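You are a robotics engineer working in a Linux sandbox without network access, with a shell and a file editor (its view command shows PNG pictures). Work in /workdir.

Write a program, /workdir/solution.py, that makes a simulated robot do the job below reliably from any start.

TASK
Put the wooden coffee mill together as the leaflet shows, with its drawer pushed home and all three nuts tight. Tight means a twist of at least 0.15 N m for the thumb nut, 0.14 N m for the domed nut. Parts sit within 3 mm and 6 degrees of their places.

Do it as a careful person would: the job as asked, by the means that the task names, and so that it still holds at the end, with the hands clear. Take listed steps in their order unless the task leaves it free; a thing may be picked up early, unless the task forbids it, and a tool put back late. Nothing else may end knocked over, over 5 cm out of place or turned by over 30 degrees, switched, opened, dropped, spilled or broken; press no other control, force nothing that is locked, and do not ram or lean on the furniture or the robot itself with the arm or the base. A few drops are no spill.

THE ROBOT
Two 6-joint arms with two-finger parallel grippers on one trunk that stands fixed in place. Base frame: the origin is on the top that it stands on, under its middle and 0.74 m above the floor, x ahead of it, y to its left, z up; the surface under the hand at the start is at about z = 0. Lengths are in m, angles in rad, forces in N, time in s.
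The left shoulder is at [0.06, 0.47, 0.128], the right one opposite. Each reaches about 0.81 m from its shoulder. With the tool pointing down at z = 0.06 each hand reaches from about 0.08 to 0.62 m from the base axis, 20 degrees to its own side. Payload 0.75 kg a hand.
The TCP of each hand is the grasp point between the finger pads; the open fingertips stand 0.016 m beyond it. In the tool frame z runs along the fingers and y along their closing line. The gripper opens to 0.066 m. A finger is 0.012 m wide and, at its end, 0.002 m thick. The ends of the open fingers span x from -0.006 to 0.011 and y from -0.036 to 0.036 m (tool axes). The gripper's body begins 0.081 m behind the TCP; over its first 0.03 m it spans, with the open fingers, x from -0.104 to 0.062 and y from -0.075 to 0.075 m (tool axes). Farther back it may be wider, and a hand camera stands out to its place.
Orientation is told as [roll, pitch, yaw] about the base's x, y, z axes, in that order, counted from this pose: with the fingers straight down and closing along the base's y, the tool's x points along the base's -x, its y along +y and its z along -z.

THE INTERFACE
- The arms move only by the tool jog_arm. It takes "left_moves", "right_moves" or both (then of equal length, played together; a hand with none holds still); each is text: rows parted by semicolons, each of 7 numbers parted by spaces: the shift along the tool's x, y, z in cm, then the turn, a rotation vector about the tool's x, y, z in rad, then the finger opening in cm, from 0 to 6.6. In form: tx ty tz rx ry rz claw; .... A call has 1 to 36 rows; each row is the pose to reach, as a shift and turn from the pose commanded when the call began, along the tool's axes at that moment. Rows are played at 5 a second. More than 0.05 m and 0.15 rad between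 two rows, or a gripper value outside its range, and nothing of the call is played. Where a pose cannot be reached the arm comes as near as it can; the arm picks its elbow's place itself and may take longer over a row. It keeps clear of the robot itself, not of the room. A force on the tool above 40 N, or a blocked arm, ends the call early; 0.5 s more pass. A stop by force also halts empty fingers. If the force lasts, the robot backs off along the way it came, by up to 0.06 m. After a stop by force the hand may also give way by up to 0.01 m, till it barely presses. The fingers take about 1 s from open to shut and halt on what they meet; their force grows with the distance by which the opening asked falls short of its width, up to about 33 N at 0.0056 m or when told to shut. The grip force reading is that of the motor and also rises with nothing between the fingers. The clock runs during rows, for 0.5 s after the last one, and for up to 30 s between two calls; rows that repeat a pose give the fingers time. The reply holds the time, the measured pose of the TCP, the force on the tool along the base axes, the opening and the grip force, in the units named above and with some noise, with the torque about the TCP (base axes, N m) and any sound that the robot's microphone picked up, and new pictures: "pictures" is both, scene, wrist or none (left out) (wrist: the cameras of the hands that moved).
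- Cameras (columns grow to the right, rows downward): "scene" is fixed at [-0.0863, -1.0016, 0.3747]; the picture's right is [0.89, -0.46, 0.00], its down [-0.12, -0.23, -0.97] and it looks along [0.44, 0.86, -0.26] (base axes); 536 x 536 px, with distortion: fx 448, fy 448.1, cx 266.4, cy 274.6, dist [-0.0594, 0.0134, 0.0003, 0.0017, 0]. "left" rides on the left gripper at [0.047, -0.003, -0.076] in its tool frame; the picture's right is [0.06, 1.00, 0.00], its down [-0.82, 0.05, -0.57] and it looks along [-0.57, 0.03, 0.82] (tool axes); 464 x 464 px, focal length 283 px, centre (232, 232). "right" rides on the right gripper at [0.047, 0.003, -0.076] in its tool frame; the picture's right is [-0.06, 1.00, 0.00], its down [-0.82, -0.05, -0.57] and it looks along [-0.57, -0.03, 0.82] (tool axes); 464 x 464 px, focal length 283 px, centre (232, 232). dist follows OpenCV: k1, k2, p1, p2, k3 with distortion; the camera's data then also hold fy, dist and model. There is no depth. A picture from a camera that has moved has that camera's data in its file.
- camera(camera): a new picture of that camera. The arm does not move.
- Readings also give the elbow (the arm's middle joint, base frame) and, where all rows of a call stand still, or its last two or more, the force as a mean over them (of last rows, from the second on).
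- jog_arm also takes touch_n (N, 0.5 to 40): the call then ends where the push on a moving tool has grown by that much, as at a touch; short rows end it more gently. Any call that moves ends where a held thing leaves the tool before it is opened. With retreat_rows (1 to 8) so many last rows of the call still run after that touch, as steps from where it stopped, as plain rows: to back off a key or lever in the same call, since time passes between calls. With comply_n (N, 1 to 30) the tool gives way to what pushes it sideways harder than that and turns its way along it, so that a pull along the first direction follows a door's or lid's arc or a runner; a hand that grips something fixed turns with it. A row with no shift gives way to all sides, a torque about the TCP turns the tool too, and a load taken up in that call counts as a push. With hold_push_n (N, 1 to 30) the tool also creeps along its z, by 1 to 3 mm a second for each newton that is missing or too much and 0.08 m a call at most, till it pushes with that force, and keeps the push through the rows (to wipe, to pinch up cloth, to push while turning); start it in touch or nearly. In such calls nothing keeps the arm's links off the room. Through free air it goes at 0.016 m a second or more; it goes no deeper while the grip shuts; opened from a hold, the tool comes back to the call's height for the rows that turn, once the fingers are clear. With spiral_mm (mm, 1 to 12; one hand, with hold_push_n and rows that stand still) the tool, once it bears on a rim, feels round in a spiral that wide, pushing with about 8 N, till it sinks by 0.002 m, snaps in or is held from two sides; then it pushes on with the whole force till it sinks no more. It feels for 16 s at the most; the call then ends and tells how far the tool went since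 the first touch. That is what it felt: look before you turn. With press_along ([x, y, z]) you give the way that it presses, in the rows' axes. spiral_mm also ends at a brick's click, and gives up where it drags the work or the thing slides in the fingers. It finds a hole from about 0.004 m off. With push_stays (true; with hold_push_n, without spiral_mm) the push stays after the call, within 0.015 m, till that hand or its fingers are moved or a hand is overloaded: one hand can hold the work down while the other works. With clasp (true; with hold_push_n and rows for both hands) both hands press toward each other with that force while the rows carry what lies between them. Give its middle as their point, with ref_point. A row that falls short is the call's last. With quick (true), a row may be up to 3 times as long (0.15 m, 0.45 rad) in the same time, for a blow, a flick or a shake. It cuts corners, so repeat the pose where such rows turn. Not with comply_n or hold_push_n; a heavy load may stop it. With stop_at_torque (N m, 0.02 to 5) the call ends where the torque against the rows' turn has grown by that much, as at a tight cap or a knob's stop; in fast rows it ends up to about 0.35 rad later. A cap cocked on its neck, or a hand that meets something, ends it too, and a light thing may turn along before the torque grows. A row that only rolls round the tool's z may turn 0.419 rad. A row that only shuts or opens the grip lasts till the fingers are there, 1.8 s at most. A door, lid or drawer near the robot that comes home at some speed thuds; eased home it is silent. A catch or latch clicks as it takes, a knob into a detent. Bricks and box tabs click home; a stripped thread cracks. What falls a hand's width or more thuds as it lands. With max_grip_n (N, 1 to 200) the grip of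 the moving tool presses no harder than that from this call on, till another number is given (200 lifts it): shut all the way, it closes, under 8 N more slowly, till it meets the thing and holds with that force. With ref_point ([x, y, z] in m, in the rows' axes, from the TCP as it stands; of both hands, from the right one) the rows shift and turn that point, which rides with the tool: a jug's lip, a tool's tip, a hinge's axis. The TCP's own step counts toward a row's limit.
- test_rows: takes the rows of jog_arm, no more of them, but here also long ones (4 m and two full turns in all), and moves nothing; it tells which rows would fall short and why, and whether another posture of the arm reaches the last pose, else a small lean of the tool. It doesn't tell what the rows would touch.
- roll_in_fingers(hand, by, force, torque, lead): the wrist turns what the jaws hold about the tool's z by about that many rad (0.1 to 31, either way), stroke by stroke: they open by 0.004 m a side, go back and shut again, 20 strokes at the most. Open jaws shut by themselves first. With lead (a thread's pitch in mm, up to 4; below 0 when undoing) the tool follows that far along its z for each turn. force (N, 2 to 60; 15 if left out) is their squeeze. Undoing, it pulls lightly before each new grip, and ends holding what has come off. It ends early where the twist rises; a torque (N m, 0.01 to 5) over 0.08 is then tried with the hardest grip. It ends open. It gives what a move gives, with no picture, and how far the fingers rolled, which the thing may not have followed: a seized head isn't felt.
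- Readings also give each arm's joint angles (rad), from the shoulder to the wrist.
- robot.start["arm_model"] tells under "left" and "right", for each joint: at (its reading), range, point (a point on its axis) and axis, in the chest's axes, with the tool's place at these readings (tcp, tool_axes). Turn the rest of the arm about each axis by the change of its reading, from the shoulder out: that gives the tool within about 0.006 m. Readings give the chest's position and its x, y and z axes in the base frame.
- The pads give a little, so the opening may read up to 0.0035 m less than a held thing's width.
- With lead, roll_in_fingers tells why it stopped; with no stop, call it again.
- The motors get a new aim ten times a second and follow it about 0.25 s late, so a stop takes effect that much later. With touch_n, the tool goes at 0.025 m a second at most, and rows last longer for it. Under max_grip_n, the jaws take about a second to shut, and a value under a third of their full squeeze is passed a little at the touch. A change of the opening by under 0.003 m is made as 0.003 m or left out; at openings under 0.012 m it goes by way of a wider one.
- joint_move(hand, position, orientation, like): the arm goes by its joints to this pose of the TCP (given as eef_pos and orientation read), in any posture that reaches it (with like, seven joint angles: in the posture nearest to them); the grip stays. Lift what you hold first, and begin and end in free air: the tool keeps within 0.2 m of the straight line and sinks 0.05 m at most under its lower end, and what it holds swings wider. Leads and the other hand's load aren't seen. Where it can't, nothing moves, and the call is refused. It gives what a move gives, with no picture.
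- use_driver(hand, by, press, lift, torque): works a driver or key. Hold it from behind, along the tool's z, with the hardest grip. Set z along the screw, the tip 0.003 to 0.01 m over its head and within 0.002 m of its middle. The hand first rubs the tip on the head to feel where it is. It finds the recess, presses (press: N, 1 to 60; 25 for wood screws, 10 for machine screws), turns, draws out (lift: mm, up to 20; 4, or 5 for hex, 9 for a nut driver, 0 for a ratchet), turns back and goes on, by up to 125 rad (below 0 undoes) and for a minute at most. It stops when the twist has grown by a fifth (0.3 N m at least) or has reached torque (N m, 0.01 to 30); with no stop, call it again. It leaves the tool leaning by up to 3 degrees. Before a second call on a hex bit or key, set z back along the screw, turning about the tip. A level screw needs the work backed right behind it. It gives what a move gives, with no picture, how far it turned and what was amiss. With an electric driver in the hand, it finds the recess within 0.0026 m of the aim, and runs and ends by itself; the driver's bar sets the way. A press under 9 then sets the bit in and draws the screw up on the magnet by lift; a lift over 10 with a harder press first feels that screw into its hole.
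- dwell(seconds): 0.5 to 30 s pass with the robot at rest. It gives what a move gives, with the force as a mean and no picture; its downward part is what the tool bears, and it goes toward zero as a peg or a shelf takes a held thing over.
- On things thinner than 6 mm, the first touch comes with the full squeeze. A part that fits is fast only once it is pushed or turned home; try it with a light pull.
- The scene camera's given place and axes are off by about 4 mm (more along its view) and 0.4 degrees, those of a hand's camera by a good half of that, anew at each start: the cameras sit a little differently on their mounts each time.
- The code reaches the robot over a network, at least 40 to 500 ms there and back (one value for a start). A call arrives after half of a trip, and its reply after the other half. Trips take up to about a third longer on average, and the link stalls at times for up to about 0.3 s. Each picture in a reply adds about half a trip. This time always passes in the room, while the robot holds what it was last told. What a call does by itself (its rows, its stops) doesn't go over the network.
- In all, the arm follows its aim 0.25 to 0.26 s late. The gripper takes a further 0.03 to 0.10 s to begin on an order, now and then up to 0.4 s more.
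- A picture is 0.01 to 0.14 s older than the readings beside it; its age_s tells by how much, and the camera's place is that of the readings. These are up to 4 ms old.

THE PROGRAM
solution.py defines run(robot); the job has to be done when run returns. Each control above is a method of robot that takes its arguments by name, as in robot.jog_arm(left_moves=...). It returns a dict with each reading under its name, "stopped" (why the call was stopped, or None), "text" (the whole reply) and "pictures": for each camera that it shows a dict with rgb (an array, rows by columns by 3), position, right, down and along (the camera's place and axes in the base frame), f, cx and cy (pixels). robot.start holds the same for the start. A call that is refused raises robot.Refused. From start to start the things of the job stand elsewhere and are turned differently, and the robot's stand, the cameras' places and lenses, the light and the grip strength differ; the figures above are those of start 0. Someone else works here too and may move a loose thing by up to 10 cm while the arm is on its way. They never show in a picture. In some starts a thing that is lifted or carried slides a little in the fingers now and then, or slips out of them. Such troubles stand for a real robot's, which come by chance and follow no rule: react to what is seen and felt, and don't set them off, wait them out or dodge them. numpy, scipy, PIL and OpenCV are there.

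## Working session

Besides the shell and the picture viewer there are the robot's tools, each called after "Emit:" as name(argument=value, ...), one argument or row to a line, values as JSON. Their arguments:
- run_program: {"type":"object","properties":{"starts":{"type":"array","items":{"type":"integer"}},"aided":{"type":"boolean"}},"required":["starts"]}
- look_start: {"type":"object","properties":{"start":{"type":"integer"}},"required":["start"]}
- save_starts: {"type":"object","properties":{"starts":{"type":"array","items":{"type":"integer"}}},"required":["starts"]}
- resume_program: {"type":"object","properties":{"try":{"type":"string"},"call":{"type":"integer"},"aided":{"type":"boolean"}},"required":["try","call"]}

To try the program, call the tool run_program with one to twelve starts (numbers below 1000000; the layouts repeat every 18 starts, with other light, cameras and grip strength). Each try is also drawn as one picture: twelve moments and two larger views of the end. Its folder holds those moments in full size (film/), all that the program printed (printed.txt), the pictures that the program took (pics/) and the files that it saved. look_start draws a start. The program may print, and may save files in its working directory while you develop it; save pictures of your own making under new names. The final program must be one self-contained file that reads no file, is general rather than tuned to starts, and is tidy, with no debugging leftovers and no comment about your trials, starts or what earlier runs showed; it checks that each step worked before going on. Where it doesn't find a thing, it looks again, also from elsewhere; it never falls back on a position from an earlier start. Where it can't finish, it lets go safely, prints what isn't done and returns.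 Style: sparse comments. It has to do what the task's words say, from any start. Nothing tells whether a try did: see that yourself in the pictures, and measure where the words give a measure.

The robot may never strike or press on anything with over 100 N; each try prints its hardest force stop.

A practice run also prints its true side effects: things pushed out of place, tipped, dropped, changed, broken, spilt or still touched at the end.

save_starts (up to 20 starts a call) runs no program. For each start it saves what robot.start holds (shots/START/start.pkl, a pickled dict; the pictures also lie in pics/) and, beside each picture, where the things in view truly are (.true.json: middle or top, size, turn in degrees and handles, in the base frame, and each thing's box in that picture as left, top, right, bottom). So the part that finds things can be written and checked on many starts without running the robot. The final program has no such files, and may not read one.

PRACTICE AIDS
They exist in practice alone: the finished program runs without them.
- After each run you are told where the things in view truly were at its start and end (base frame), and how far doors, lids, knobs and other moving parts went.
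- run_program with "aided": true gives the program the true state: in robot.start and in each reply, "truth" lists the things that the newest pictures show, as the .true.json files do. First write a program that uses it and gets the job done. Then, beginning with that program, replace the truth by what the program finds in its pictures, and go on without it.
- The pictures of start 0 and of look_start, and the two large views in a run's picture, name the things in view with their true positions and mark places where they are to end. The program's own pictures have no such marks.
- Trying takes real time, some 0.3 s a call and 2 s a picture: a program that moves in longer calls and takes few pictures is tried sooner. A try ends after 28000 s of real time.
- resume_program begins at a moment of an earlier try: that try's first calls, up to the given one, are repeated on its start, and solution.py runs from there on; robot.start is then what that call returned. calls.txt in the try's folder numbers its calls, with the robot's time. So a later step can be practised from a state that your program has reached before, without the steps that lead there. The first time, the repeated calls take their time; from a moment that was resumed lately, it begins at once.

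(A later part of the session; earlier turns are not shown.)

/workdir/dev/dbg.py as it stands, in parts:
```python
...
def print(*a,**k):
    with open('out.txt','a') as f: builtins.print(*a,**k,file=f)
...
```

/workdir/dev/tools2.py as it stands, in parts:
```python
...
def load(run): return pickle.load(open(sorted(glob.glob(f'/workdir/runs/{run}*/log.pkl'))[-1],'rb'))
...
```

Emit:
run_program(
  starts=[108,109,110,111,112,113,114,115,116,117],
  aided=true,
)

```text
start 108: the program ran to its end; ended at 1361 s after 627 calls; force stops 0; side effects: none; picture: runs/043_start108/film.png
truly, at the start (base frame, m): mill box middle [0.219, -0.058, 0.077], turned -106.0 degrees; grounds drawer middle [0.283, 0.267, 0.031], turned -92.0 degrees; burr ring middle [0.399, 0.277, 0.027], turned -92.0 degrees; burr shaft middle [0.38, 0.178, 0.075], turned -92.0 degrees; shaft bridge middle [0.415, -0.33, 0.026], turned -90.0 degrees; notched collar middle [0.295, -0.42, 0.015], turned -90.0 degrees; mill crank middle [0.337, -0.324, 0.04], turned -90.0 degrees; domed nut middle [0.235, -0.37, 0.02], turned -90.0 degrees; thumb nut middle [0.245, -0.25, 0.016], turned -90.0 degrees; thumb nut middle [0.245, -0.31, 0.016], turned -90.0 degrees; mill fittings board middle [0.325, -0.33, 0.011], turned -90.0 degrees; mill parts board middle [0.321, 0.201, 0.012], turned -92.0 degrees; box mill leaflet middle [0.622, -0.386, 0.133], turned -91.0 degrees
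truly, at the end (base frame, m): mill box middle [0.232, -0.065, 0.077], turned -127.0 degrees; grounds drawer middle [0.217, -0.052, 0.031], turned -127.0 degrees; burr ring middle [0.234, -0.065, 0.092], turned -146.0 degrees; burr shaft middle [0.233, -0.066, 0.117], turned -136.0 degrees; brass hopper middle [0.234, -0.065, 0.116], turned -142.0 degrees; shaft bridge middle [0.233, -0.066, 0.138], turned -127.0 degrees; notched collar middle [0.233, -0.067, 0.154], turned -53.0 degrees; mill crank middle [0.207, -0.102, 0.178], turned -127.0 degrees; domed nut middle [0.232, -0.067, 0.178], turned -149.0 degrees; thumb nut middle [0.203, -0.106, 0.147], turned -85.0 degrees; thumb nut middle [0.263, -0.026, 0.147], turned -87.0 degrees; mill fittings board middle [0.325, -0.33, 0.011], turned -90.0 degrees; mill parts board middle [0.321, 0.201, 0.012], turned -92.0 degrees; box mill leaflet middle [0.622, -0.386, 0.133], turned -91.0 degrees

start 109: the program ran to its end; ended at 1425 s after 675 calls; force stops 0; side effects: none; picture: runs/043_start109/film.png
truly, at the start (base frame, m): mill box middle [0.231, -0.03, 0.077], turned -102.0 degrees; grounds drawer middle [0.279, 0.267, 0.031], turned -89.0 degrees; burr ring middle [0.395, 0.285, 0.027], turned -89.0 degrees; burr shaft middle [0.382, 0.184, 0.075], turned -89.0 degrees; brass hopper middle [0.253, 0.132, 0.027], turned -89.0 degrees; shaft bridge middle [0.417, -0.333, 0.026], turned -89.0 degrees; notched collar middle [0.298, -0.424, 0.015], turned -89.0 degrees; mill crank middle [0.339, -0.327, 0.04], turned -89.0 degrees; domed nut middle [0.237, -0.375, 0.02], turned -89.0 degrees; thumb nut middle [0.246, -0.255, 0.016], turned -89.0 degrees; thumb nut middle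 [0.246, -0.315, 0.016], turned -89.0 degrees; mill fittings board middle [0.327, -0.334, 0.011], turned -89.0 degrees; box mill leaflet middle [0.578, -0.438, 0.133], turned -92.0 degrees; mill parts board middle [0.321, 0.203, 0.012], turned -89.0 degrees
truly, at the end (base frame, m): mill box middle [0.243, -0.055, 0.077], turned -120.0 degrees; grounds drawer middle [0.226, -0.044, 0.031], turned -120.0 degrees; burr ring middle [0.244, -0.056, 0.092], turned -134.0 degrees; burr shaft middle [0.243, -0.056, 0.117], turned -128.0 degrees; brass hopper middle [0.244, -0.056, 0.116], turned -147.0 degrees; shaft bridge middle [0.244, -0.056, 0.138], turned -120.0 degrees; notched collar middle [0.243, -0.057, 0.154], turned -35.0 degrees; mill crank middle [0.222, -0.095, 0.177], turned -118.0 degrees; domed nut middle [0.243, -0.057, 0.179], turned 174.0 degrees; thumb nut middle [0.219, -0.099, 0.147], turned -74.0 degrees; thumb nut middle [0.268, -0.012, 0.147], turned -134.0 degrees; mill fittings board middle [0.327, -0.334, 0.011], turned -89.0 degrees; mill parts board middle [0.321, 0.203, 0.012], turned -89.0 degrees; box mill leaflet middle [0.578, -0.438, 0.133], turned -92.0 degrees

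start 110: the program ran to its end; ended at 1698 s after 696 calls; force stops 0; side effects: none; picture: runs/043_start110/film.png
truly, at the start (base frame, m): mill box middle [0.267, 0.027, 0.077], turned -93.0 degrees; grounds drawer middle [0.275, 0.358, 0.031], turned -97.0 degrees; burr ring middle [0.392, 0.359, 0.027], turned -97.0 degrees; burr shaft middle [0.365, 0.261, 0.075], turned -97.0 degrees; brass hopper middle [0.23, 0.228, 0.027], turned -97.0 degrees; shaft bridge middle [0.417, -0.299, 0.026], turned -87.0 degrees; notched collar middle [0.302, -0.395, 0.015], turned -87.0 degrees; mill crank middle [0.339, -0.296, 0.04], turned -87.0 degrees; domed nut middle [0.239, -0.348, 0.02], turned -87.0 degrees; thumb nut middle [0.243, -0.228, 0.016], turned -87.0 degrees; thumb nut middle [0.246, -0.288, 0.016], turned -87.0 degrees; mill fittings board middle [0.327, -0.304, 0.011], turned -87.0 degrees; box mill leaflet middle [0.617, -0.387, 0.133], turned -88.0 degrees; mill parts board middle [0.308, 0.288, 0.012], turned -97.0 degrees
truly, at the end (base frame, m): mill box middle [0.263, -0.067, 0.077], turned -97.0 degrees; grounds drawer middle [0.242, -0.066, 0.031], turned -97.0 degrees; burr ring middle [0.264, -0.067, 0.092], turned -150.0 degrees; burr shaft middle [0.264, -0.068, 0.117], turned -106.0 degrees; brass hopper middle [0.265, -0.067, 0.116], turned -113.0 degrees; shaft bridge middle [0.264, -0.068, 0.137], turned -98.0 degrees; notched collar middle [0.264, -0.069, 0.154], turned -20.0 degrees; mill crank middle [0.258, -0.112, 0.178], turned -97.0 degrees; domed nut middle [0.263, -0.069, 0.178], turned -116.0 degrees; thumb nut middle [0.27, -0.018, 0.147], turned -69.0 degrees; thumb nut middle [0.257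, -0.117, 0.147], turned -52.0 degrees; mill parts board middle [0.308, 0.288, 0.012], turned -97.0 degrees; mill fittings board middle [0.327, -0.304, 0.011], turned -87.0 degrees; box mill leaflet middle [0.617, -0.387, 0.133], turned -88.0 degrees

start 111: the program ran to its end; ended at 1400 s after 673 calls; force stops 0; side effects: none; picture: runs/043_start111/film.png
truly, at the start (base frame, m): mill box middle [0.233, -0.046, 0.077], turned -118.0 degrees; grounds drawer middle [0.274, 0.339, 0.031], turned -88.0 degrees; burr ring middle [0.389, 0.358, 0.027], turned -88.0 degrees; burr shaft middle [0.378, 0.258, 0.075], turned -88.0 degrees; brass hopper middle [0.25, 0.203, 0.027], turned -88.0 degrees; shaft bridge middle [0.415, -0.28, 0.026], turned -90.0 degrees; notched collar middle [0.295, -0.37, 0.015], turned -90.0 degrees; mill crank middle [0.337, -0.274, 0.04], turned -90.0 degrees; domed nut middle [0.235, -0.32, 0.02], turned -90.0 degrees; thumb nut middle [0.245, -0.2, 0.016], turned -90.0 degrees; thumb nut middle [0.245, -0.26, 0.016], turned -90.0 degrees; mill fittings board middle [0.325, -0.28, 0.011], turned -90.0 degrees; mill parts board middle [0.317, 0.275, 0.012], turned -88.0 degrees; box mill leaflet middle [0.601, -0.395, 0.133], turned -90.0 degrees
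truly, at the end (base frame, m): mill box middle [0.251, -0.036, 0.077], turned -134.0 degrees; grounds drawer middle [0.237, -0.023, 0.031], turned -134.0 degrees; burr ring middle [0.252, -0.038, 0.092], turned -163.0 degrees; burr shaft middle [0.252, -0.038, 0.117], turned -143.0 degrees; brass hopper middle [0.253, -0.038, 0.116], turned -132.0 degrees; shaft bridge middle [0.252, -0.038, 0.138], turned -134.0 degrees; notched collar middle [0.251, -0.038, 0.154], turned -50.0 degrees; mill crank middle [0.222, -0.07, 0.177], turned -133.0 degrees; domed nut middle [0.251, -0.039, 0.178], turned 114.0 degrees; thumb nut middle [0.287, -0.001, 0.147], turned -123.0 degrees; thumb nut middle [0.218, -0.073, 0.147], turned -75.0 degrees; mill fittings board middle [0.325, -0.28, 0.011], turned -90.0 degrees; mill parts board middle [0.317, 0.275, 0.012], turned -88.0 degrees; box mill leaflet middle [0.601, -0.395, 0.133], turned -90.0 degrees

start 112: the program ran to its end; ended at 1485 s after 686 calls; force stops 0; side effects: none; picture: runs/043_start112/film.png
truly, at the start (base frame, m): mill box middle [0.227, -0.039, 0.077], turned -83.0 degrees; grounds drawer middle [0.275, 0.27, 0.031], turned -85.0 degrees; burr ring middle [0.389, 0.296, 0.027], turned -85.0 degrees; burr shaft middle [0.383, 0.195, 0.075], turned -85.0 degrees; shaft bridge middle [0.415, -0.33, 0.026], turned -90.0 degrees; notched collar middle [0.295, -0.42, 0.015], turned -90.0 degrees; mill crank middle [0.337, -0.324, 0.04], turned -90.0 degrees; domed nut middle [0.235, -0.37, 0.02], turned -90.0 degrees; thumb nut middle [0.245, -0.25, 0.016], turned -90.0 degrees; thumb nut middle [0.245, -0.31, 0.016], turned -90.0 degrees; mill fittings board middle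 [0.325, -0.33, 0.011], turned -90.0 degrees; box mill leaflet middle [0.581, -0.419, 0.133], turned -92.0 degrees; mill parts board middle [0.322, 0.209, 0.012], turned -85.0 degrees
truly, at the end (base frame, m): mill box middle [0.238, -0.065, 0.077], turned -94.0 degrees; grounds drawer middle [0.218, -0.065, 0.031], turned -94.0 degrees; burr ring middle [0.239, -0.066, 0.092], turned -133.0 degrees; burr shaft middle [0.239, -0.065, 0.117], turned -104.0 degrees; brass hopper middle [0.239, -0.065, 0.116], turned -64.0 degrees; shaft bridge middle [0.24, -0.065, 0.138], turned -94.0 degrees; notched collar middle [0.239, -0.066, 0.154], turned -19.0 degrees; mill crank middle [0.237, -0.109, 0.178], turned -94.0 degrees; domed nut middle [0.239, -0.066, 0.178], turned -168.0 degrees; thumb nut middle [0.243, -0.015, 0.147], turned -68.0 degrees; thumb nut middle [0.236, -0.115, 0.147], turned -49.0 degrees; mill fittings board middle [0.325, -0.33, 0.011], turned -90.0 degrees; mill parts board middle [0.322, 0.209, 0.012], turned -85.0 degrees; box mill leaflet middle [0.581, -0.419, 0.133], turned -92.0 degrees

start 113: the program ran to its end; ended at 1691 s after 663 calls; force stops 0; side effects: none; picture: runs/043_start113/film.png
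truly, at the start (base frame, m): mill box middle [0.259, -0.094, 0.077], turned -92.0 degrees; grounds drawer middle [0.28, 0.267, 0.031], turned -90.0 degrees; burr ring middle [0.396, 0.282, 0.027], turned -90.0 degrees; burr shaft middle [0.381, 0.182, 0.075], turned -90.0 degrees; brass hopper middle [0.251, 0.132, 0.027], turned -90.0 degrees; shaft bridge middle [0.413, -0.354, 0.026], turned -98.0 degrees; notched collar middle [0.282, -0.427, 0.015], turned -98.0 degrees; mill crank middle [0.336, -0.337, 0.04], turned -98.0 degrees; domed nut middle [0.229, -0.37, 0.02], turned -98.0 degrees; thumb nut middle [0.255, -0.252, 0.016], turned -98.0 degrees; thumb nut middle [0.247, -0.312, 0.016], turned -98.0 degrees; mill parts board middle [0.321, 0.202, 0.012], turned -90.0 degrees; mill fittings board middle [0.324, -0.342, 0.011], turned -98.0 degrees; box mill leaflet middle [0.598, -0.437, 0.133], turned -91.0 degrees
truly, at the end (base frame, m): mill box middle [0.233, -0.084, 0.077], turned -105.0 degrees; grounds drawer middle [0.213, -0.079, 0.031], turned -104.0 degrees; burr ring middle [0.234, -0.084, 0.092], turned -152.0 degrees; burr shaft middle [0.234, -0.085, 0.117], turned -114.0 degrees; brass hopper middle [0.235, -0.083, 0.116], turned -97.0 degrees; shaft bridge middle [0.233, -0.084, 0.138], turned -105.0 degrees; notched collar middle [0.234, -0.085, 0.154], turned -21.0 degrees; mill crank middle [0.223, -0.127, 0.178], turned -104.0 degrees; domed nut middle [0.233, -0.085, 0.178], turned 165.0 degrees; thumb nut middle [0.247, -0.035, 0.147], turned -71.0 degrees; thumb nut middle [0.221, -0.132, 0.147], turned -55.0 degrees; mill fittings board middle [0.324, -0.342, 0.011], turned -98.0 degrees; mill parts board middle [0.32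, 0.202, 0.012], turned -90.0 degrees; box mill leaflet middle [0.598, -0.437, 0.133], turned -91.0 degrees

start 114: the program ran to its end; ended at 1446 s after 700 calls; force stops 0; side effects: none; picture: runs/043_start114/film.png
truly, at the start (base frame, m): mill box middle [0.256, -0.089, 0.077], turned -55.0 degrees; grounds drawer middle [0.276, 0.276, 0.031], turned -92.0 degrees; burr ring middle [0.393, 0.288, 0.027], turned -92.0 degrees; burr shaft middle [0.375, 0.188, 0.075], turned -92.0 degrees; brass hopper middle [0.243, 0.142, 0.027], turned -92.0 degrees; shaft bridge middle [0.416, -0.319, 0.026], turned -86.0 degrees; notched collar middle [0.303, -0.417, 0.015], turned -86.0 degrees; mill crank middle [0.338, -0.318, 0.04], turned -86.0 degrees; domed nut middle [0.239, -0.371, 0.02], turned -86.0 degrees; thumb nut middle [0.241, -0.25, 0.016], turned -86.0 degrees; thumb nut middle [0.245, -0.31, 0.016], turned -86.0 degrees; mill fittings board middle [0.327, -0.325, 0.011], turned -86.0 degrees; box mill leaflet middle [0.626, -0.394, 0.133], turned -85.0 degrees; mill parts board middle [0.315, 0.21, 0.012], turned -92.0 degrees
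truly, at the end (base frame, m): mill box middle [0.268, -0.068, 0.077], turned -76.0 degrees; grounds drawer middle [0.249, -0.072, 0.031], turned -76.0 degrees; burr ring middle [0.27, -0.068, 0.092], turned -138.0 degrees; burr shaft middle [0.269, -0.068, 0.117], turned -86.0 degrees; brass hopper middle [0.27, -0.069, 0.116], turned -120.0 degrees; shaft bridge middle [0.27, -0.067, 0.138], turned -76.0 degrees; notched collar middle [0.27, -0.068, 0.154], turned -88.0 degrees; mill crank middle [0.28, -0.11, 0.178], turned -76.0 degrees; domed nut middle [0.27, -0.068, 0.178], turned 175.0 degrees; thumb nut middle [0.257, -0.019, 0.147], turned -19.0 degrees; thumb nut middle [0.281, -0.116, 0.147], turned -44.0 degrees; mill fittings board middle [0.327, -0.325, 0.011], turned -86.0 degrees; mill parts board middle [0.315, 0.21, 0.012], turned -92.0 degrees; box mill leaflet middle [0.626, -0.394, 0.133], turned -85.0 degrees

start 115: the program ran to its end; ended at 1692 s after 664 calls; force stops 0; side effects: none; picture: runs/043_start115/film.png
truly, at the start (base frame, m): mill box middle [0.22, -0.016, 0.077], turned -119.0 degrees; grounds drawer middle [0.287, 0.319, 0.031], turned -97.0 degrees; burr ring middle [0.404, 0.319, 0.027], turned -97.0 degrees; burr shaft middle [0.377, 0.222, 0.075], turned -97.0 degrees; brass hopper middle [0.242, 0.188, 0.027], turned -97.0 degrees; shaft bridge middle [0.416, -0.29, 0.026], turned -93.0 degrees; notched collar middle [0.291, -0.373, 0.015], turned -93.0 degrees; mill crank middle [0.338, -0.279, 0.04], turned -93.0 degrees; domed nut middle [0.234, -0.32, 0.02], turned -93.0 degrees; thumb nut middle [0.251, -0.201, 0.016], turned -93.0 degrees; thumb nut middle [0.247, -0.261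, 0.016], turned -93.0 degrees; mill parts board middle [0.32, 0.249, 0.012], turned -97.0 degrees; mill fittings board middle [0.326, -0.285, 0.011], turned -93.0 degrees
truly, at the end (base frame, m): mill box middle [0.225, -0.042, 0.077], turned -132.0 degrees; grounds drawer middle [0.211, -0.028, 0.031], turned -131.0 degrees; burr ring middle [0.226, -0.043, 0.092], turned -153.0 degrees; burr shaft middle [0.225, -0.043, 0.117], turned -141.0 degrees; brass hopper middle [0.227, -0.043, 0.116], turned -134.0 degrees; shaft bridge middle [0.225, -0.043, 0.138], turned -132.0 degrees; notched collar middle [0.225, -0.044, 0.154], turned -55.0 degrees; mill crank middle [0.196, -0.077, 0.177], turned -131.0 degrees; domed nut middle [0.224, -0.044, 0.179], turned 149.0 degrees; thumb nut middle [0.193, -0.08, 0.147], turned -106.0 degrees; thumb nut middle [0.259, -0.005, 0.147], turned -110.0 degrees; mill fittings board middle [0.326, -0.285, 0.011], turned -93.0 degrees; mill parts board middle [0.32, 0.249, 0.012], turned -97.0 degrees; box mill leaflet middle [0.627, -0.386, 0.133], turned -91.0 degrees

start 116: the program ran to its end; ended at 1477 s after 649 calls; force stops 0; side effects: none; picture: runs/043_start116/film.png
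truly, at the start (base frame, m): mill box middle [0.268, -0.11, 0.077], turned -74.0 degrees; grounds drawer middle [0.29, 0.278, 0.031], turned -109.0 degrees; burr ring middle [0.405, 0.255, 0.027], turned -109.0 degrees; burr shaft middle [0.358, 0.165, 0.075], turned -109.0 degrees; brass hopper middle [0.219, 0.16, 0.027], turned -109.0 degrees; shaft bridge middle [0.415, -0.368, 0.026], turned -93.0 degrees; notched collar middle [0.291, -0.453, 0.015], turned -93.0 degrees; mill crank middle [0.338, -0.358, 0.04], turned -93.0 degrees; domed nut middle [0.234, -0.4, 0.02], turned -93.0 degrees; thumb nut middle [0.249, -0.281, 0.016], turned -93.0 degrees; thumb nut middle [0.246, -0.341, 0.016], turned -93.0 degrees; mill fittings board middle [0.325, -0.364, 0.011], turned -93.0 degrees; box mill leaflet middle [0.582, -0.412, 0.133], turned -92.0 degrees; mill parts board middle [0.308, 0.204, 0.012], turned -109.0 degrees
truly, at the end (base frame, m): mill box middle [0.269, -0.081, 0.077], turned -78.0 degrees; grounds drawer middle [0.25, -0.084, 0.031], turned -78.0 degrees; burr ring middle [0.27, -0.082, 0.092], turned -159.0 degrees; burr shaft middle [0.27, -0.082, 0.117], turned -179.0 degrees; brass hopper middle [0.27, -0.082, 0.116], turned -102.0 degrees; shaft bridge middle [0.271, -0.081, 0.138], turned -78.0 degrees; notched collar middle [0.271, -0.082, 0.154], turned -85.0 degrees; mill crank middle [0.279, -0.125, 0.178], turned -79.0 degrees; domed nut middle [0.271, -0.082, 0.178], turned 169.0 degrees; thumb nut middle [0.26, -0.032, 0.147], turned -39.0 degrees; thumb nut middle [0.28, -0.13, 0.147], turned -40.0 degrees; mill fittings board middle [0.325, -0.364, 0.011], turned -93.0 degrees; mill parts board middle [0.307, 0.205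, 0.012], turned -108.0 degrees; box mill leaflet middle [0.582, -0.412, 0.133], turned -92.0 degrees

start 117: the program ran to its end; ended at 1356 s after 612 calls; force stops 0; side effects: none; picture: runs/043_start117/film.png
truly, at the start (base frame, m): mill box middle [0.226, -0.077, 0.077], turned -65.0 degrees; grounds drawer middle [0.28, 0.3, 0.031], turned -94.0 degrees; burr ring middle [0.397, 0.307, 0.027], turned -94.0 degrees; burr shaft middle [0.375, 0.208, 0.075], turned -94.0 degrees; brass hopper middle [0.241, 0.168, 0.027], turned -94.0 degrees; shaft bridge middle [0.417, -0.332, 0.026], turned -82.0 degrees; notched collar middle [0.311, -0.438, 0.015], turned -82.0 degrees; mill crank middle [0.339, -0.337, 0.04], turned -82.0 degrees; domed nut middle [0.244, -0.397, 0.02], turned -82.0 degrees; thumb nut middle [0.237, -0.277, 0.016], turned -82.0 degrees; thumb nut middle [0.246, -0.336, 0.016], turned -82.0 degrees; mill fittings board middle [0.328, -0.345, 0.011], turned -82.0 degrees; mill parts board middle [0.316, 0.232, 0.012], turned -94.0 degrees; box mill leaflet middle [0.62, -0.388, 0.133], turned -87.0 degrees
truly, at the end (base frame, m): mill box middle [0.265, -0.059, 0.077], turned -68.0 degrees; grounds drawer middle [0.246, -0.065, 0.031], turned -68.0 degrees; burr ring middle [0.267, -0.058, 0.092], turned -133.0 degrees; burr shaft middle [0.266, -0.059, 0.117], turned -167.0 degrees; brass hopper middle [0.267, -0.059, 0.116], turned -141.0 degrees; shaft bridge middle [0.266, -0.059, 0.138], turned -67.0 degrees; notched collar middle [0.266, -0.06, 0.154], turned 16.0 degrees; mill crank middle [0.283, -0.1, 0.177], turned -67.0 degrees; domed nut middle [0.267, -0.06, 0.179], turned 173.0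 degrees; thumb nut middle [0.247, -0.012, 0.147], turned -62.0 degrees; thumb nut middle [0.285, -0.104, 0.147], turned -2.0 degrees; mill fittings board middle [0.328, -0.345, 0.011], turned -82.0 degrees; mill parts board middle [0.316, 0.233, 0.012], turned -94.0 degrees; box mill leaflet middle [0.62, -0.388, 0.133], turned -87.0 degrees
```

```bash
cd /workdir; ./q 043 | sed 's/; fittings board.*//'
```

```text
## 043_start108
   off off load0.54 in out43.8 out0.3 |114 ring s-0.2 |147 shaft s-0.3 |181 hopper s-0.6 |213 bridge s-0.3 |248 thumb |263 thumb s5.5 rd-0.0 .1! .22! |330 thumb |343 thumb s5.2 rd0.1 .1! .22! |414 collar s-1.7 |449 crank s-0.2 |484 domed |497 domed s4.2 rd32.7 .1 rd-2.0 .1 rd-2.1 .1! .22 .22! crank-115 crank0
   grip 28.8 END box [0.232, -0.065] -127/0; drawer [ -1 -20 31] 0/0; ring [-1 2 92] -19/0; shaft [ 0 1 117] -9/1; hopper [ -1 2 116] -15/0; ridge [ 0 1 138] 0/0; collar [ 1 2 154] 74/1; crank [ 45 2 178] 0/1; domed nut [ 2 1 178] -22/1; thumb nut [ 50 2 147] 42/0; thumb nut2 [-50 1 147] 40/0
## 043_start109
   off off load0.53 in out41.5 out0.2 |112 ring s-0.5 |142 shaft slid s-0.7 |180 hopper s-1.1 |210 bridge s-5.7 |246 thumb s5.7 rd-1.0 .1! .22 .22 .21 .2 .19 .18! |368 thumb s1.4 rd-0.2 .1! .22 .22 .21 .2! |472 collar s-4.1 |503 crank s-3.1 |539 domed s-0.8 rd-4.8 .1! .22 .22 .21 .2 .19! crank-115 crank1
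   grip 27.1 END box [0.243, -0.055] -120/0; drawer [ -1 -20 31] 0/0; ring [ 0 1 92] -14/0; shaft [ 1 0 117] -8/1; hopper [ 0 1 116] -27/0; ridge [ 0 1 138] 0/0; collar [ 2 1 154] 85/1; crank [ 45 2 177] 2/1; domed nut [ 2 1 179] 294/1; thumb nut [ 50 1 147] 46/0; thumb nut2 [-50 0 147] -14/0
## 043_start110
   off off in out44.9 out0.1 |114 ring s-0.1 |146 shaft s-1.1 |183 hopper s-0.3 |212 bridge s-0.2 |247 thumb |261 thumb s5.6 rd0.1 .1! .22 .22! |339 thumb |355 thumb s5.6 rd-0.0 .1! .22! |425 collar s-1.5 |460 crank s8.1 w8.3 w7.8 w7.5 s7.4 s7.8 w7.8 w5.6 s12.7 s-0.5 |532 domed refind0.03
Trouble with the domed nut: the domed nut is not where it was.
   domed nut [325 54 20] 3/0
[547] inspect domed nut 3 0.37/0.38 194.0 tilt 90 [ 285. -382. 11.]
[555] scan domed nut [ 0.2462 -0.3428] 0.70 0.65 0.65 0.63 0.61
[561] inspect domed nut 3 0.66/0.65 332.0 tilt 0 [ 288. -392. 20.]
   domed nut [325 54 20] 3/0
   |561 domed |564 domed s4.1 rd-2.4 .1! .22 .22 .21 .2! crank-140 crank1
   grip 33.6 END box [0.263, -0.067] -97/0; drawer [ 2 -21 31] 0/0; ring [ 0 1 92] -53/0; shaft [ 1 1 117] -9/1; hopper [ 0 2 116] -16/0; ridge [ 1 1 137] -1/0; collar [ 2 1 154] 77/1; crank [ 45 1 178] 0/1; domed nut [ 2 0 178] -19/1; thumb nut [-49 1 147] 28/0; thumb nut2 [ 50 0 147] 45/0; parts board [-358 1 12] 0/0
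## 043_start111
   off off in out42.4 out-0.0 |112 ring s-0.8 |142 shaft s-0.5 |177 hopper s-0.7 |206 bridge |219 bridge s-0.8 |239 thumb |252 thumb s5.3 rd-0.3 .1! .22 .22 .21 .2! |341 thumb s1.7 rd-2.4 .1!
[422] jog_arm NOTE stopped in row 3 (right hand): the held thing left the tool
   .22
[429] bad hold 0.0
[437] bad hold 0.0
[443] bad hold 0.0
[452] bad hold 0.0
   .18! |466 collar s-2.0 |499 crank s-0.9 |533 domed |547 domed slid s4.9 rd-4.9 .1! .22 .22 .21 .2 .19! crank-103 crank0
   grip 26.4 END box [0.251, -0.036] -134/0; drawer [ 0 -19 31] 0/0; ring [ 1 2 92] -29/0; shaft [ 1 2 117] -9/1; hopper [ 0 3 116] 2/0; ridge [ 1 2 138] 0/0; collar [ 1 1 154] 84/1; crank [ 45 3 177] 1/1; domed nut [ 2 2 178] 248/1; thumb nut [-50 2 147] 11/0; thumb nut2 [ 50 2 147] 59/0
## 043_start112
   off off in out41.6 out0.3 |118 ring s0.2 |148 shaft s-0.4 |186 hopper slid s-0.4 |218 bridge s-6.1 |255 thumb |269 thumb s5.8 rd-0.3 .1! .22 .22 .21 .2! |367 thumb |380 thumb s2.4 rd-0.1 .1! .22 .22 .21! |467 collar s-2.1 |502 crank slid s-0.8 |538 domed |552 domed s-0.0 rd-5.1 .1! .22 .22 .21 .2 .19! crank-143 crank0
   grip 28.0 END box [0.238, -0.065] -94/0; drawer [ 1 -20 31] 0/0; ring [ 1 1 92] -39/0; shaft [ 0 1 117] -10/1; hopper [ 0 1 116] 30/0; ridge [ 0 2 138] 0/0; collar [ 1 1 154] 75/1; crank [ 44 2 178] 0/1; domed nut [ 1 1 178] -74/1; thumb nut [-50 1 147] 26/0; thumb nut2 [ 50 1 147] 45/0
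## 043_start113
   off off in out45.1 out0.3 |116 ring load0.54 s-1.1 |147 shaft s-1.2 |183 hopper slid s0.3 |213 bridge s-4.8 |250 thumb |264 thumb s5.1
[287] jog_arm NOTE stopped in row 5 (right hand): the held thing left the tool
   rd33.3 box0.52 .1 rd-0.9 .1! .22 .22 .21! |370 thumb refind0.03
Trouble with the thumb nut: the thumb nut is not where it was.
   thumb nut [-50 1 147] 34/0; thumb nut2 [267 100 16] 6/0
[382] inspect thumb nut 3 0.30/0.25 232.0 tilt 90 [ 269. -351. 11.]
[390] scan thumb nut [ 0.2509 -0.3123] 0.71 0.69 0.52 0.51 0.51
[396] inspect thumb nut 3 0.73/0.73 314.0 tilt 0 [ 270. -367. 16.]
   thumb nut [-50 1 147] 34/0; thumb nut2 [267 100 16] 6/0
   |396 thumb |396 thumb |412 thumb s1.4 rd-0.1 .1! .22! |483 collar s-2.4 |515 crank s-1.1 |549 domed |564 domed s3.6 rd-4.5 .1! .22 .22! crank-133 crank-0
   grip 25.1 END box [0.233, -0.084] -105/0; drawer [ 0 -21 31] 1/0; ring [ 0 1 92] -47/0; shaft [ 1 1 117] -9/1; hopper [ -1 2 116] 8/0; ridge [ 0 0 138] 0/0; collar [ 1 1 154] 84/1; crank [ 44 1 178] 1/1; domed nut [ 1 0 178] 270/1; thumb nut [-51 1 147] 34/0; thumb nut2 [ 49 1 147] 50/0
## 043_start114
   off off off off in out40.7 out0.4 |129 ring s-0.7 |162 shaft s-0.3 |197 hopper s-0.1 |227 bridge s-4.3 |266 thumb
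[278] jog_arm NOTE heard: thud|stopped in row 8 (right hand): the held thing left the tool
Trouble with the thumb nut: the thumb nut slipped out of the fingers.
   thumb nut [181 -71 16] 0/0; thumb nut2 [232 -87 16] -11/0
[290] scan thumb nut [ 0.251 -0.2417] 0.75 0.70 0.53 0.53 0.52
[296] inspect thumb nut 3 0.75/0.75 318.0 tilt 0 [ 253. -255. 16.]
   thumb nut [181 -71 16] 0/0; thumb nut2 [232 -87 16] -11/0
   |296 thumb |296 thumb |309 thumb s5.9 rd0.0 .1! .22 .22 .21! |393 thumb s1.8 rd-0.1 .1! .22! |477 collar
[488] jog_arm NOTE stopped in row 6 (right hand): the held thing left the tool
Trouble with the collar: the collar slipped out of the fingers.
   notched collar [347 -55 15] -13/0
[498] inspect collar 3 0.75/0.75 462.0 tilt 0 [ 308. -415. 15.]
   notched collar [347 -55 15] -13/0
   |498 collar |500 collar s-1.8 |535 crank s-0.8 |570 domed s4.6 rd-4.9 .1! .22 .22 .21 .2! crank-159 crank0
   grip 23.9 END box [0.268, -0.068] -76/0; drawer [ -1 -19 31] 0/0; ring [ 0 2 92] -62/0; shaft [ 0 1 117] -10/0; hopper [ 1 2 116] -44/0; ridge [ 0 2 138] 0/0; collar [ 0 2 154] -12/0; crank [ 44 1 178] 0/0; domed nut [ 0 2 178] 251/0; thumb nut [-50 1 147] 57/0; thumb nut2 [ 50 1 147] 32/0
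## 043_start115
   off off in out43.2 out0.3 |114 ring slid s-0.6 |147 shaft s-0.8 |182 hopper slid s-0.5 |212 bridge s-5.6 |249 thumb |264 thumb s5.0 rd-0.3 .1! .22
[339] bad hold 0.0224
   .21 .2! |363 thumb |377 thumb s1.8 rd-2.3 .1! .22 .22 .21! |461 collar s-1.5 |494 crank s-1.0 |529 domed refind0.52 s3.4 rd-5.0 .1! .22 .22 .21! crank-110 crank2 crank0
   grip 28.0 END box [0.225, -0.042] -132/0; drawer [ -1 -20 31] 1/0; ring [ 0 1 92] -21/0; shaft [ 1 1 117] -9/1; hopper [ -1 2 116] -2/0; ridge [ 1 1 138] 0/0; collar [ 1 1 154] 77/1; crank [ 45 2 177] 1/1; domed nut [ 2 1 179] 281/1; thumb nut [ 50 2 147] 26/0; thumb nut2 [-50 1 147] 22/0
## 043_start116
   off off in out43.3 out0.2 |116 ring s-0.4 |146 shaft slid s-1.8 |181 hopper slid s0.0 |212 bridge s-0.1 |248 thumb |263 thumb s5.0 rd-0.1 .1! .22! |333 thumb |349 thumb s5.0 rd0.0 .1! .22 .22 .21! |434 collar s-1.8 |470 crank s-0.5 |502 domed refind0.53 s3.7 rd-5.0 .1! .22 .22 .21 .2! crank-160 crank2 crank0
   grip 27.2 END box [0.269, -0.081] -78/0; drawer [ -1 -19 31] 0/0; ring [ 1 1 92] -81/0; shaft [ 1 1 117] -101/1; hopper [ 1 1 116] -24/0; ridge [ 0 2 138] 0/0; collar [ 1 2 154] -7/1; crank [ 45 1 178] -1/1; domed nut [ 1 2 178] 247/1; thumb nut [-50 1 147] 39/0; thumb nut2 [ 50 1 147] 38/0
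## 043_start117
   off off in out41.5 out0.1 |116 ring s-0.3 |148 shaft s-0.3 |186 hopper slid s-0.9 |216 bridge s-0.2 |254 thumb s5.4 rd-0.0 .1! .22! |338 thumb |351 thumb s6.0 rd-0.1 .1! .22! |417 collar s-1.7 |452 crank s-0.5 |488 domed s4.3 rd-5.1 .1! .22 .22 .21! crank-167 crank0
   grip 28.9 END box [0.265, -0.059] -68/0; drawer [ -2 -20 31] 0/0; ring [ 0 2 92] -65/0; shaft [ 0 1 117] -99/1; hopper [ 1 2 116] -73/0; ridge [ 0 1 138] 1/0; collar [ 1 1 154] 84/1; crank [ 45 1 177] 1/1; domed nut [ 2 1 179] 241/1; thumb nut [-50 1 147] 6/0; thumb nut2 [ 49 2 147] 66/0
```

```bash
cd /workdir; python3 - <<'P'
import pickle,numpy as np
d=pickle.load(open('/workdir/runs/043_start111/log.pkl','rb'))
for i,(k,kw,a) in enumerate(d['log']):
    if 417<=i<=463: 
        rows=kw.get('right_moves','').split(';')
        print(i+1,k,len(rows),rows[-1].split()[-1:] ,a.get('right_eef_pos'),a.get('right_ft_force'),a.get('right_grip_width'),a.get('right_gripper_force'),a.get('time_s'),[(t['centre'],t['yaw']) for t in a.get('truth') or [] if t['name']=='thumb nut'][:2] if k=='camera' else '')
P
sed 's/  */ /g' runs/043_start110/out.txt | sed -n '/ key /,/plan domed/p' | grep -v "STATE\|\] box 0" | cut -c1-150 | tail -42
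```

```text
418 jog_arm 10 ['4.0000'] [0.1911, -0.0841, 0.1628] [-1.2, -1.2, 1.5] 0.0404 0.1 885.6 
419 jog_arm 10 ['4.0000'] [0.1905, -0.0838, 0.1618] [1.6, 2.1, 4.4] 0.0404 0.1 888.2 
420 jog_arm 2 ['4.0000'] [0.1904, -0.0842, 0.1618] [1.3, 1.5, -0.1] 0.0404 0.1 889.2 
421 jog_arm 2 ['0.0000'] [0.1907, -0.0844, 0.1619] [1.9, 1.5, 0.8] 0.02 25.7 890.6 
422 jog_arm 10 ['0.0000'] [0.1881, -0.0845, 0.1618] [-1.2, 0.7, -1.0] 0.0 18.7 891.7 
423 jog_arm 2 ['3.1000'] [0.1881, -0.0845, 0.1618] [-1.1, -2.8, -2.9] 0.031 0.1 893.1 
424 jog_arm 2 ['4.0000'] [0.1881, -0.0845, 0.1619] [-0.6, -0.9, -0.9] 0.04 0.1 894.1 
425 camera 1 [] None None None None None [([0.283, -0.004, 0.147], -125.0), ([0.212, -0.075, 0.147], -75.0)]
426 jog_arm 10 ['4.0000'] [0.1898, -0.081, 0.1596] [1.3, 2.4, 4.6] 0.04 0.1 897.1 
427 jog_arm 10 ['4.0000'] [0.1902, -0.0813, 0.1616] [1.8, 2.4, 4.9] 0.04 0.1 899.8 
428 jog_arm 2 ['4.0000'] [0.1902, -0.0813, 0.1616] [-0.3, -2.8, -1.3] 0.04 0.1 900.8 
429 jog_arm 2 ['0.0000'] [0.1893, -0.0814, 0.162] [-1.5, -2.5, -1.6] 0.0 20.2 902.2 
430 jog_arm 2 ['3.1000'] [0.1896, -0.0814, 0.162] [-1.3, 0.3, -0.6] 0.031 0.0 903.6 
431 jog_arm 2 ['4.0000'] [0.1902, -0.0814, 0.162] [-0.3, -0.7, -0.4] 0.04 0.0 904.6 
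432 camera 1 [] None None None None None [([0.284, -0.002, 0.147], -125.0), ([0.213, -0.072, 0.147], -75.0)]
433 jog_arm 10 ['4.0000'] [0.1908, -0.0793, 0.1618] [1.5, 0.5, 4.0] 0.04 0.0 907.5 
434 jog_arm 10 ['4.0000'] [0.1891, -0.0795, 0.1632] [0.9, 2.0, 3.6] 0.04 0.0 910.1 
435 jog_arm 10 ['4.0000'] [0.1902, -0.0796, 0.1622] [0.8, 1.8, 4.4] 0.04 0.0 912.8 
436 jog_arm 2 ['4.0000'] [0.1902, -0.0796, 0.1622] [1.3, 2.2, 0.3] 0.04 0.1 913.8 
437 jog_arm 2 ['0.0000'] [0.1884, -0.0795, 0.1625] [-0.8, 0.3, -1.9] 0.0 20.4 915.4 
438 jog_arm 2 ['3.1000'] [0.1893, -0.0796, 0.1624] [-0.3, 2.5, -0.7] 0.031 0.0 916.8 
439 jog_arm 2 ['4.0000'] [0.1898, -0.08, 0.1628] [-0.1, 0.7, 0.1] 0.04 0.0 917.8 
440 camera 1 [] None None None None None [([0.285, -0.001, 0.147], -125.0), ([0.214, -0.072, 0.147], -75.0)]
441 jog_arm 10 ['4.0000'] [0.191, -0.0779, 0.1625] [1.1, 0.8, 4.1] 0.04 0.1 920.7 
442 jog_arm 2 ['4.0000'] [0.1906, -0.0788, 0.1626] [-0.1, -2.9, -2.3] 0.04 0.1 921.7 
443 jog_arm 2 ['0.0000'] [0.1876, -0.078, 0.1627] [-1.7, -2.9, -1.8] 0.0 20.8 923.3 
444 jog_arm 2 ['3.1000'] [0.1886, -0.078, 0.1627] [-0.4, 0.9, -0.4] 0.031 0.1 924.7 
445 jog_arm 2 ['4.0000'] [0.1891, -0.0779, 0.1633] [-2.9, -6.5, -4.3] 0.04 0.0 925.7 
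446 camera 1 [] None None None None None [([0.285, -0.001, 0.147], -125.0), ([0.214, -0.072, 0.147], -75.0)]
447 jog_arm 10 ['4.0000'] [0.1918, -0.077, 0.1633] [0.5, 1.0, 3.7] 0.04 0.0 928.6 
448 jog_arm 10 ['4.0000'] [0.1922, -0.0776, 0.1614] [-0.3, -1.7, 1.2] 0.04 0.1 931.2 
449 jog_arm 10 ['4.0000'] [0.1921, -0.078, 0.1616] [0.8, 2.9, 4.3] 0.04 0.0 933.9 
450 jog_arm 10 ['4.0000'] [0.1918, -0.0772, 0.1634] [1.2, -0.3, 3.4] 0.04 0.0 936.5 
451 jog_arm 2 ['4.0000'] [0.1918, -0.0772, 0.1634] [0.4, 1.9, 0.2] 0.04 0.1 937.8 
452 jog_arm 2 ['0.0000'] [0.1895, -0.0768, 0.1634] [-0.7, 1.5, 0.0] 0.0 20.0 939.4 
453 jog_arm 2 ['3.1000'] [0.1903, -0.0772, 0.1635] [1.3, 1.7, 0.0] 0.031 0.1 940.8 
454 jog_arm 2 ['4.0000'] [0.1913, -0.0771, 0.1636] [1.6, 3.9, 0.7] 0.04 0.0 941.8 
455 camera 1 [] None None None None None [([0.287, -0.001, 0.147], -123.0), ([0.218, -0.074, 0.147], -73.0)]
456 jog_arm 11 ['4.0000'] [0.2051, -0.0689, 0.1623] [1.8, 1.8, 4.6] 0.04 0.0 946.7 
457 jog_arm 10 ['4.0000'] [0.2063, -0.0687, 0.1629] [0.6, 0.4, 3.9] 0.04 0.1 949.3 
458 jog_arm 2 ['4.0000'] [0.2063, -0.0688, 0.1629] [1.2, 4.1, 1.1] 0.04 0.1 950.4 
459 jog_arm 2 ['0.0000'] [0.2059, -0.0688, 0.163] [-0.1, 1.6, -0.2] 0.0206 25.8 951.8 
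460 jog_arm 10 ['0.0000'] [0.205, -0.0678, 0.163] [-1.3, -3.3, -0.2] 0.0206 25.7 954.5 
461 jog_arm 2 ['3.1000'] [0.205, -0.0678, 0.1631] [-1.5, -4.0, -3.0] 0.0308 0.0 955.7 
462 jog_arm 6 ['3.1000'] [0.2052, -0.068, 0.1856] [-0.3, -0.4, -5.6] 0.0308 0.0 957.5 
463 jog_arm 2 ['6.6000'] [0.2052, -0.068, 0.1875] [3.5, 7.7, 0.6] 0.0656 0.0 958.9 
464 camera 1 [] None None None None None [([0.287, -0.001, 0.147], -123.0), ([0.218, -0.074, 0.147], -76.0)]
[425] key -1 0.69 43 <76 v85>
 TRUTH burr shaft [ 0 1 117] -2/0
[425] plan collar cost 0.04 yaw [-11. 67.] lean 0.0
[427] refind collar 0.79 [ 1.4 -3.9 -0.2 -11.7] <77 v86>
[429] refind collar 0.80 [ 0.2 -0. 0.1 1.3] <78 v87>
[435] closed [-1. -0.4 -0.5] width 0.0334 32.8
[437] load 0.74/0.74 190 [-0.2 -0. -0.1 -0.1 -6.7 6.4] <79 v88>
[439] load 0.81/0.82 190 [ 0. 0. -0.3 -1.6 5.9 6.1] <80 v89>
[441] load 0.78/0.79 193 [-0.1 -0. -0. -1.2 -0.2 6.9] <82 v90>
[454] sunk to -1.5 [-0.2 1.6 16.9 -2.3 2.4]
[458] seated collar 0.77 197 [ -0.1 0.6 -1.3 0.9 -4.2 -10.8] <85 v91>
 TRUTH mill box [0.264, -0.064] -97/0; notched collar [ 0 0 154] 88/0
[460] key -27 0.66 25 <87 v92>
 TRUTH burr shaft [ 0 1 117] -1/0
[460] plan crank cost 0.60 yaw [94. 56.] lean 0.0
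[462] refind crank 0.81 [ 1.4 -4. 0.3 -10.8] <88 v93>
[464] refind crank 0.78 [ 0.1 -0. -0. 1.1] <89 v94>
[470] closed [-0.5 -1.4 0.5] width 0.0206 33.0
[472] load 0.86/0.86 228 [ -0.3 -0.1 0.4 2. -35.5 -4.3] <90 v95>
[474] load 0.84/0.85 233 [ 0.4 -0. -0.4 1.5 -15.1 -4.9] <91 v96>
[476] load 0.82/0.83 227 [ 0.2 0. -0.6 -0.8 -58.5 -11.3] <93 v97>
[484] sunk to 8.1 [ 0.2 -0.1 24.4 -6. -0.6]
[485] wiggle 0.3 reached 8.3
[486] wiggle -0.6 reached 7.8
[487] wiggle 0.9 reached 7.5
[489] sunk to 7.4 [-0.5 0. 19.3 -6.8 3.1]
[493] load 0.84/0.85 225 [ 0.3 0. -0.8 -3.5 -66.6 -14.3] <95 v98>
[495] load 0.84/0.85 224 [ 0.2 0.1 -0.7 -4.3 -73.5 -15.7] <97 v99>
[505] sunk to 7.8 [-0.4 0.1 20.5 -8.4 -3.3]
[506] wiggle 0.3 reached 7.8
[507] wiggle -0.6 reached 5.6
[508] sunk to 12.7 [-1.4 -2.8 22.6 -6.5 -1.1]
[512] load 0.86/0.87 223 [ 0.1 -0. -0.7 -3. -83.4 -13.2] <99 v100>
[514] load 0.82/0.84 224 [ 0.1 0.1 -0.7 -7.9 -79.3 -16. ] <101 v101>
[525] sunk to -0.5 [ 0. -0.8 15.6 -4.9 2.8]
[529] seated crank 0.84 191 [ 0.1 -0.7 2.9 135.4 -175.1 -82.8] <104 v102>
 TRUTH mill box [0.264, -0.064] -97/0; mill crank [ 31 -34 171] -49/13
[532] plan domed nut cost 0.01 yaw [30. 68.] lean 0.0
```

```bash
cd /workdir; for f in runs/04[1-3]*/out.txt; do sed 's/  */ /g' $f | grep -A1 "\] key \|seated collar" | grep -v "^--" | sed 's/TRUTH//; s/mill box[^;]*;//; s/<.*>//; s/\[[^]]*\]//g; s/burr shaft//; s/notched collar//; s/seated//' | tr '\n' ' ' | sed 's/  */ /g'; echo; done; sed 's/  */ /g' runs/043_start111/out.txt | grep "^\[4[0-5][0-9]\] box\|^\[3[89][0-9]\] box"
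```

```text
 key -2 0.72 43 -86/0 collar 0.77 207 -2/0 key 6 0.77 27 -86/0 
 key -1 0.65 42 0/0 collar 0.78 206 90/0 key 1 0.68 28 0/0 
 key 9 0.70 42 4/0 collar 0.83 204 9/0 key 8 0.71 27 4/0 
 key 3 0.66 42 -1/0 collar 0.82 210 93/0 key -0 0.66 26 -1/0 
 key -12 0.60 43 -3/0 collar 0.69 206 78/0 key -9 0.66 26 -5/0 
 key -11 0.60 42 -7/0 collar 0.72 204 80/0 key -2 0.54 27 -8/0 key -21 0.56 27 -8/0 
 key 1 0.68 42 3/0 collar 0.80 213 92/0 key 11 0.69 27 3/0 
 key 8 0.70 42 3/0 collar 0.75 212 98/0 key 0 0.64 26 4/0 
 key 2 0.74 32 1/0 collar 0.82 201 92/0 key -1 0.74 22 1/0 
 key -1 0.69 43 -2/0 collar 0.77 197 88/0 key -27 0.66 25 -1/0 
 key 1 0.68 43 3/0 collar 0.79 202 92/0 key 8 0.72 26 4/0 
 key -2 0.70 42 -3/0 collar 0.86 210 87/0 key -3 0.77 26 -3/0 
 key -2 0.66 42 -2/0 collar 0.78 203 88/0 key -8 0.66 26 -2/0 
 key 9 0.71 43 3/0 key 7 0.73 43 3/0 collar 0.82 220 6/0 key 8 0.73 26 6/0 
 key 1 0.69 42 5/0 collar 0.73 202 92/0 key 8 0.66 26 5/0 
 key 8 0.61 42 -85/0 collar 0.81 208 7/0 key -1 0.66 27 -85/0 
 key -8 0.66 43 -93/0 collar 0.74 199 82/0 key 0 0.64 27 -93/0 
[406] box 0.68 211 [ -0.8 -0.2 0. -29.9] <73 v84>
[416] box 0.67 212 [-0.3 0.2 0.3 2.4] <74 v85>
[425] box 0.55 233 [ 0.7 2.3 -0.2 -15.2] <75 v86>
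[432] box 0.58 217 [ 0.2 1.1 -0.1 -5.5] <76 v87>
[440] box 0.56 219 [1.6 1.3 0.4 3.2] <77 v88>
[446] box 0.61 190 [ 0.5 -0. 0. 1.6] <78 v89>
[455] box 0.94 156 [13.5 9.2 0.1 28.8] <79 v90>
```

```bash
cd /workdir; sed 's/  */ /g' runs/043_start111/out.txt | grep "^\[3[4-9][0-9]\]\|^\[4[01][0-9]\]" | cut -c1-120; ./s 043_start111 x1 c3 f72 f73 f74 f75 f78 f79
```

```text
[341] box 0.86 383 [ 0.6 -0.4 -0.1 -4.9] <63 v77>
[341] seated thumb nut 0.81 155 [-0. 0.1 0.4 1.6 5.9 -0. ] <64 v77>
[341] plan thumb nut cost 0.07 yaw [45. 62.] lean 0.0
[343] refind thumb nut 0.81 [-1.8 3.2 -0.1 0. ] <65 v78>
[345] refind thumb nut 0.80 [ 0.1 0. -0.1 -0. ] <66 v79>
[351] closed [-1.5 -0. 0.6] width 0.0206 26.3
[353] load 0.75/0.77 119 [ -0.2 -0. -0.2 1.6 -12.7 0. ] <67 v80>
[355] load 0.82/0.82 118 [ -0.1 -0. -0.5 -0.3 -12.7 0. ] <68 v81>
[355] box 0.75 339 [-0.9 0.2 -0.2 0.3] <69 v81>
[357] load 0.84/0.83 117 [-0.1 -0. -0.4 1.7 -8.7 0. ] <70 v82>
[357] box 0.77 341 [-0.1 0. -0.3 0.4] <71 v82>
[366] sunk to 1.7 [ 0.2 0.7 20.1 -6.7 2.7]
[372] box 0.92 207 [ 0.6 -0. 0.1 -0.5] <72 v83>
[404] run down, left -2.4
[406] box 0.68 211 [ -0.8 -0.2 0. -29.9] <73 v84>
[413] stroke 0.1 True 0.0204 -0.22 0.1 q6 0.03 -124.0 -73.0
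[416] box 0.67 212 [-0.3 0.2 0.3 2.4] <74 v85>
```

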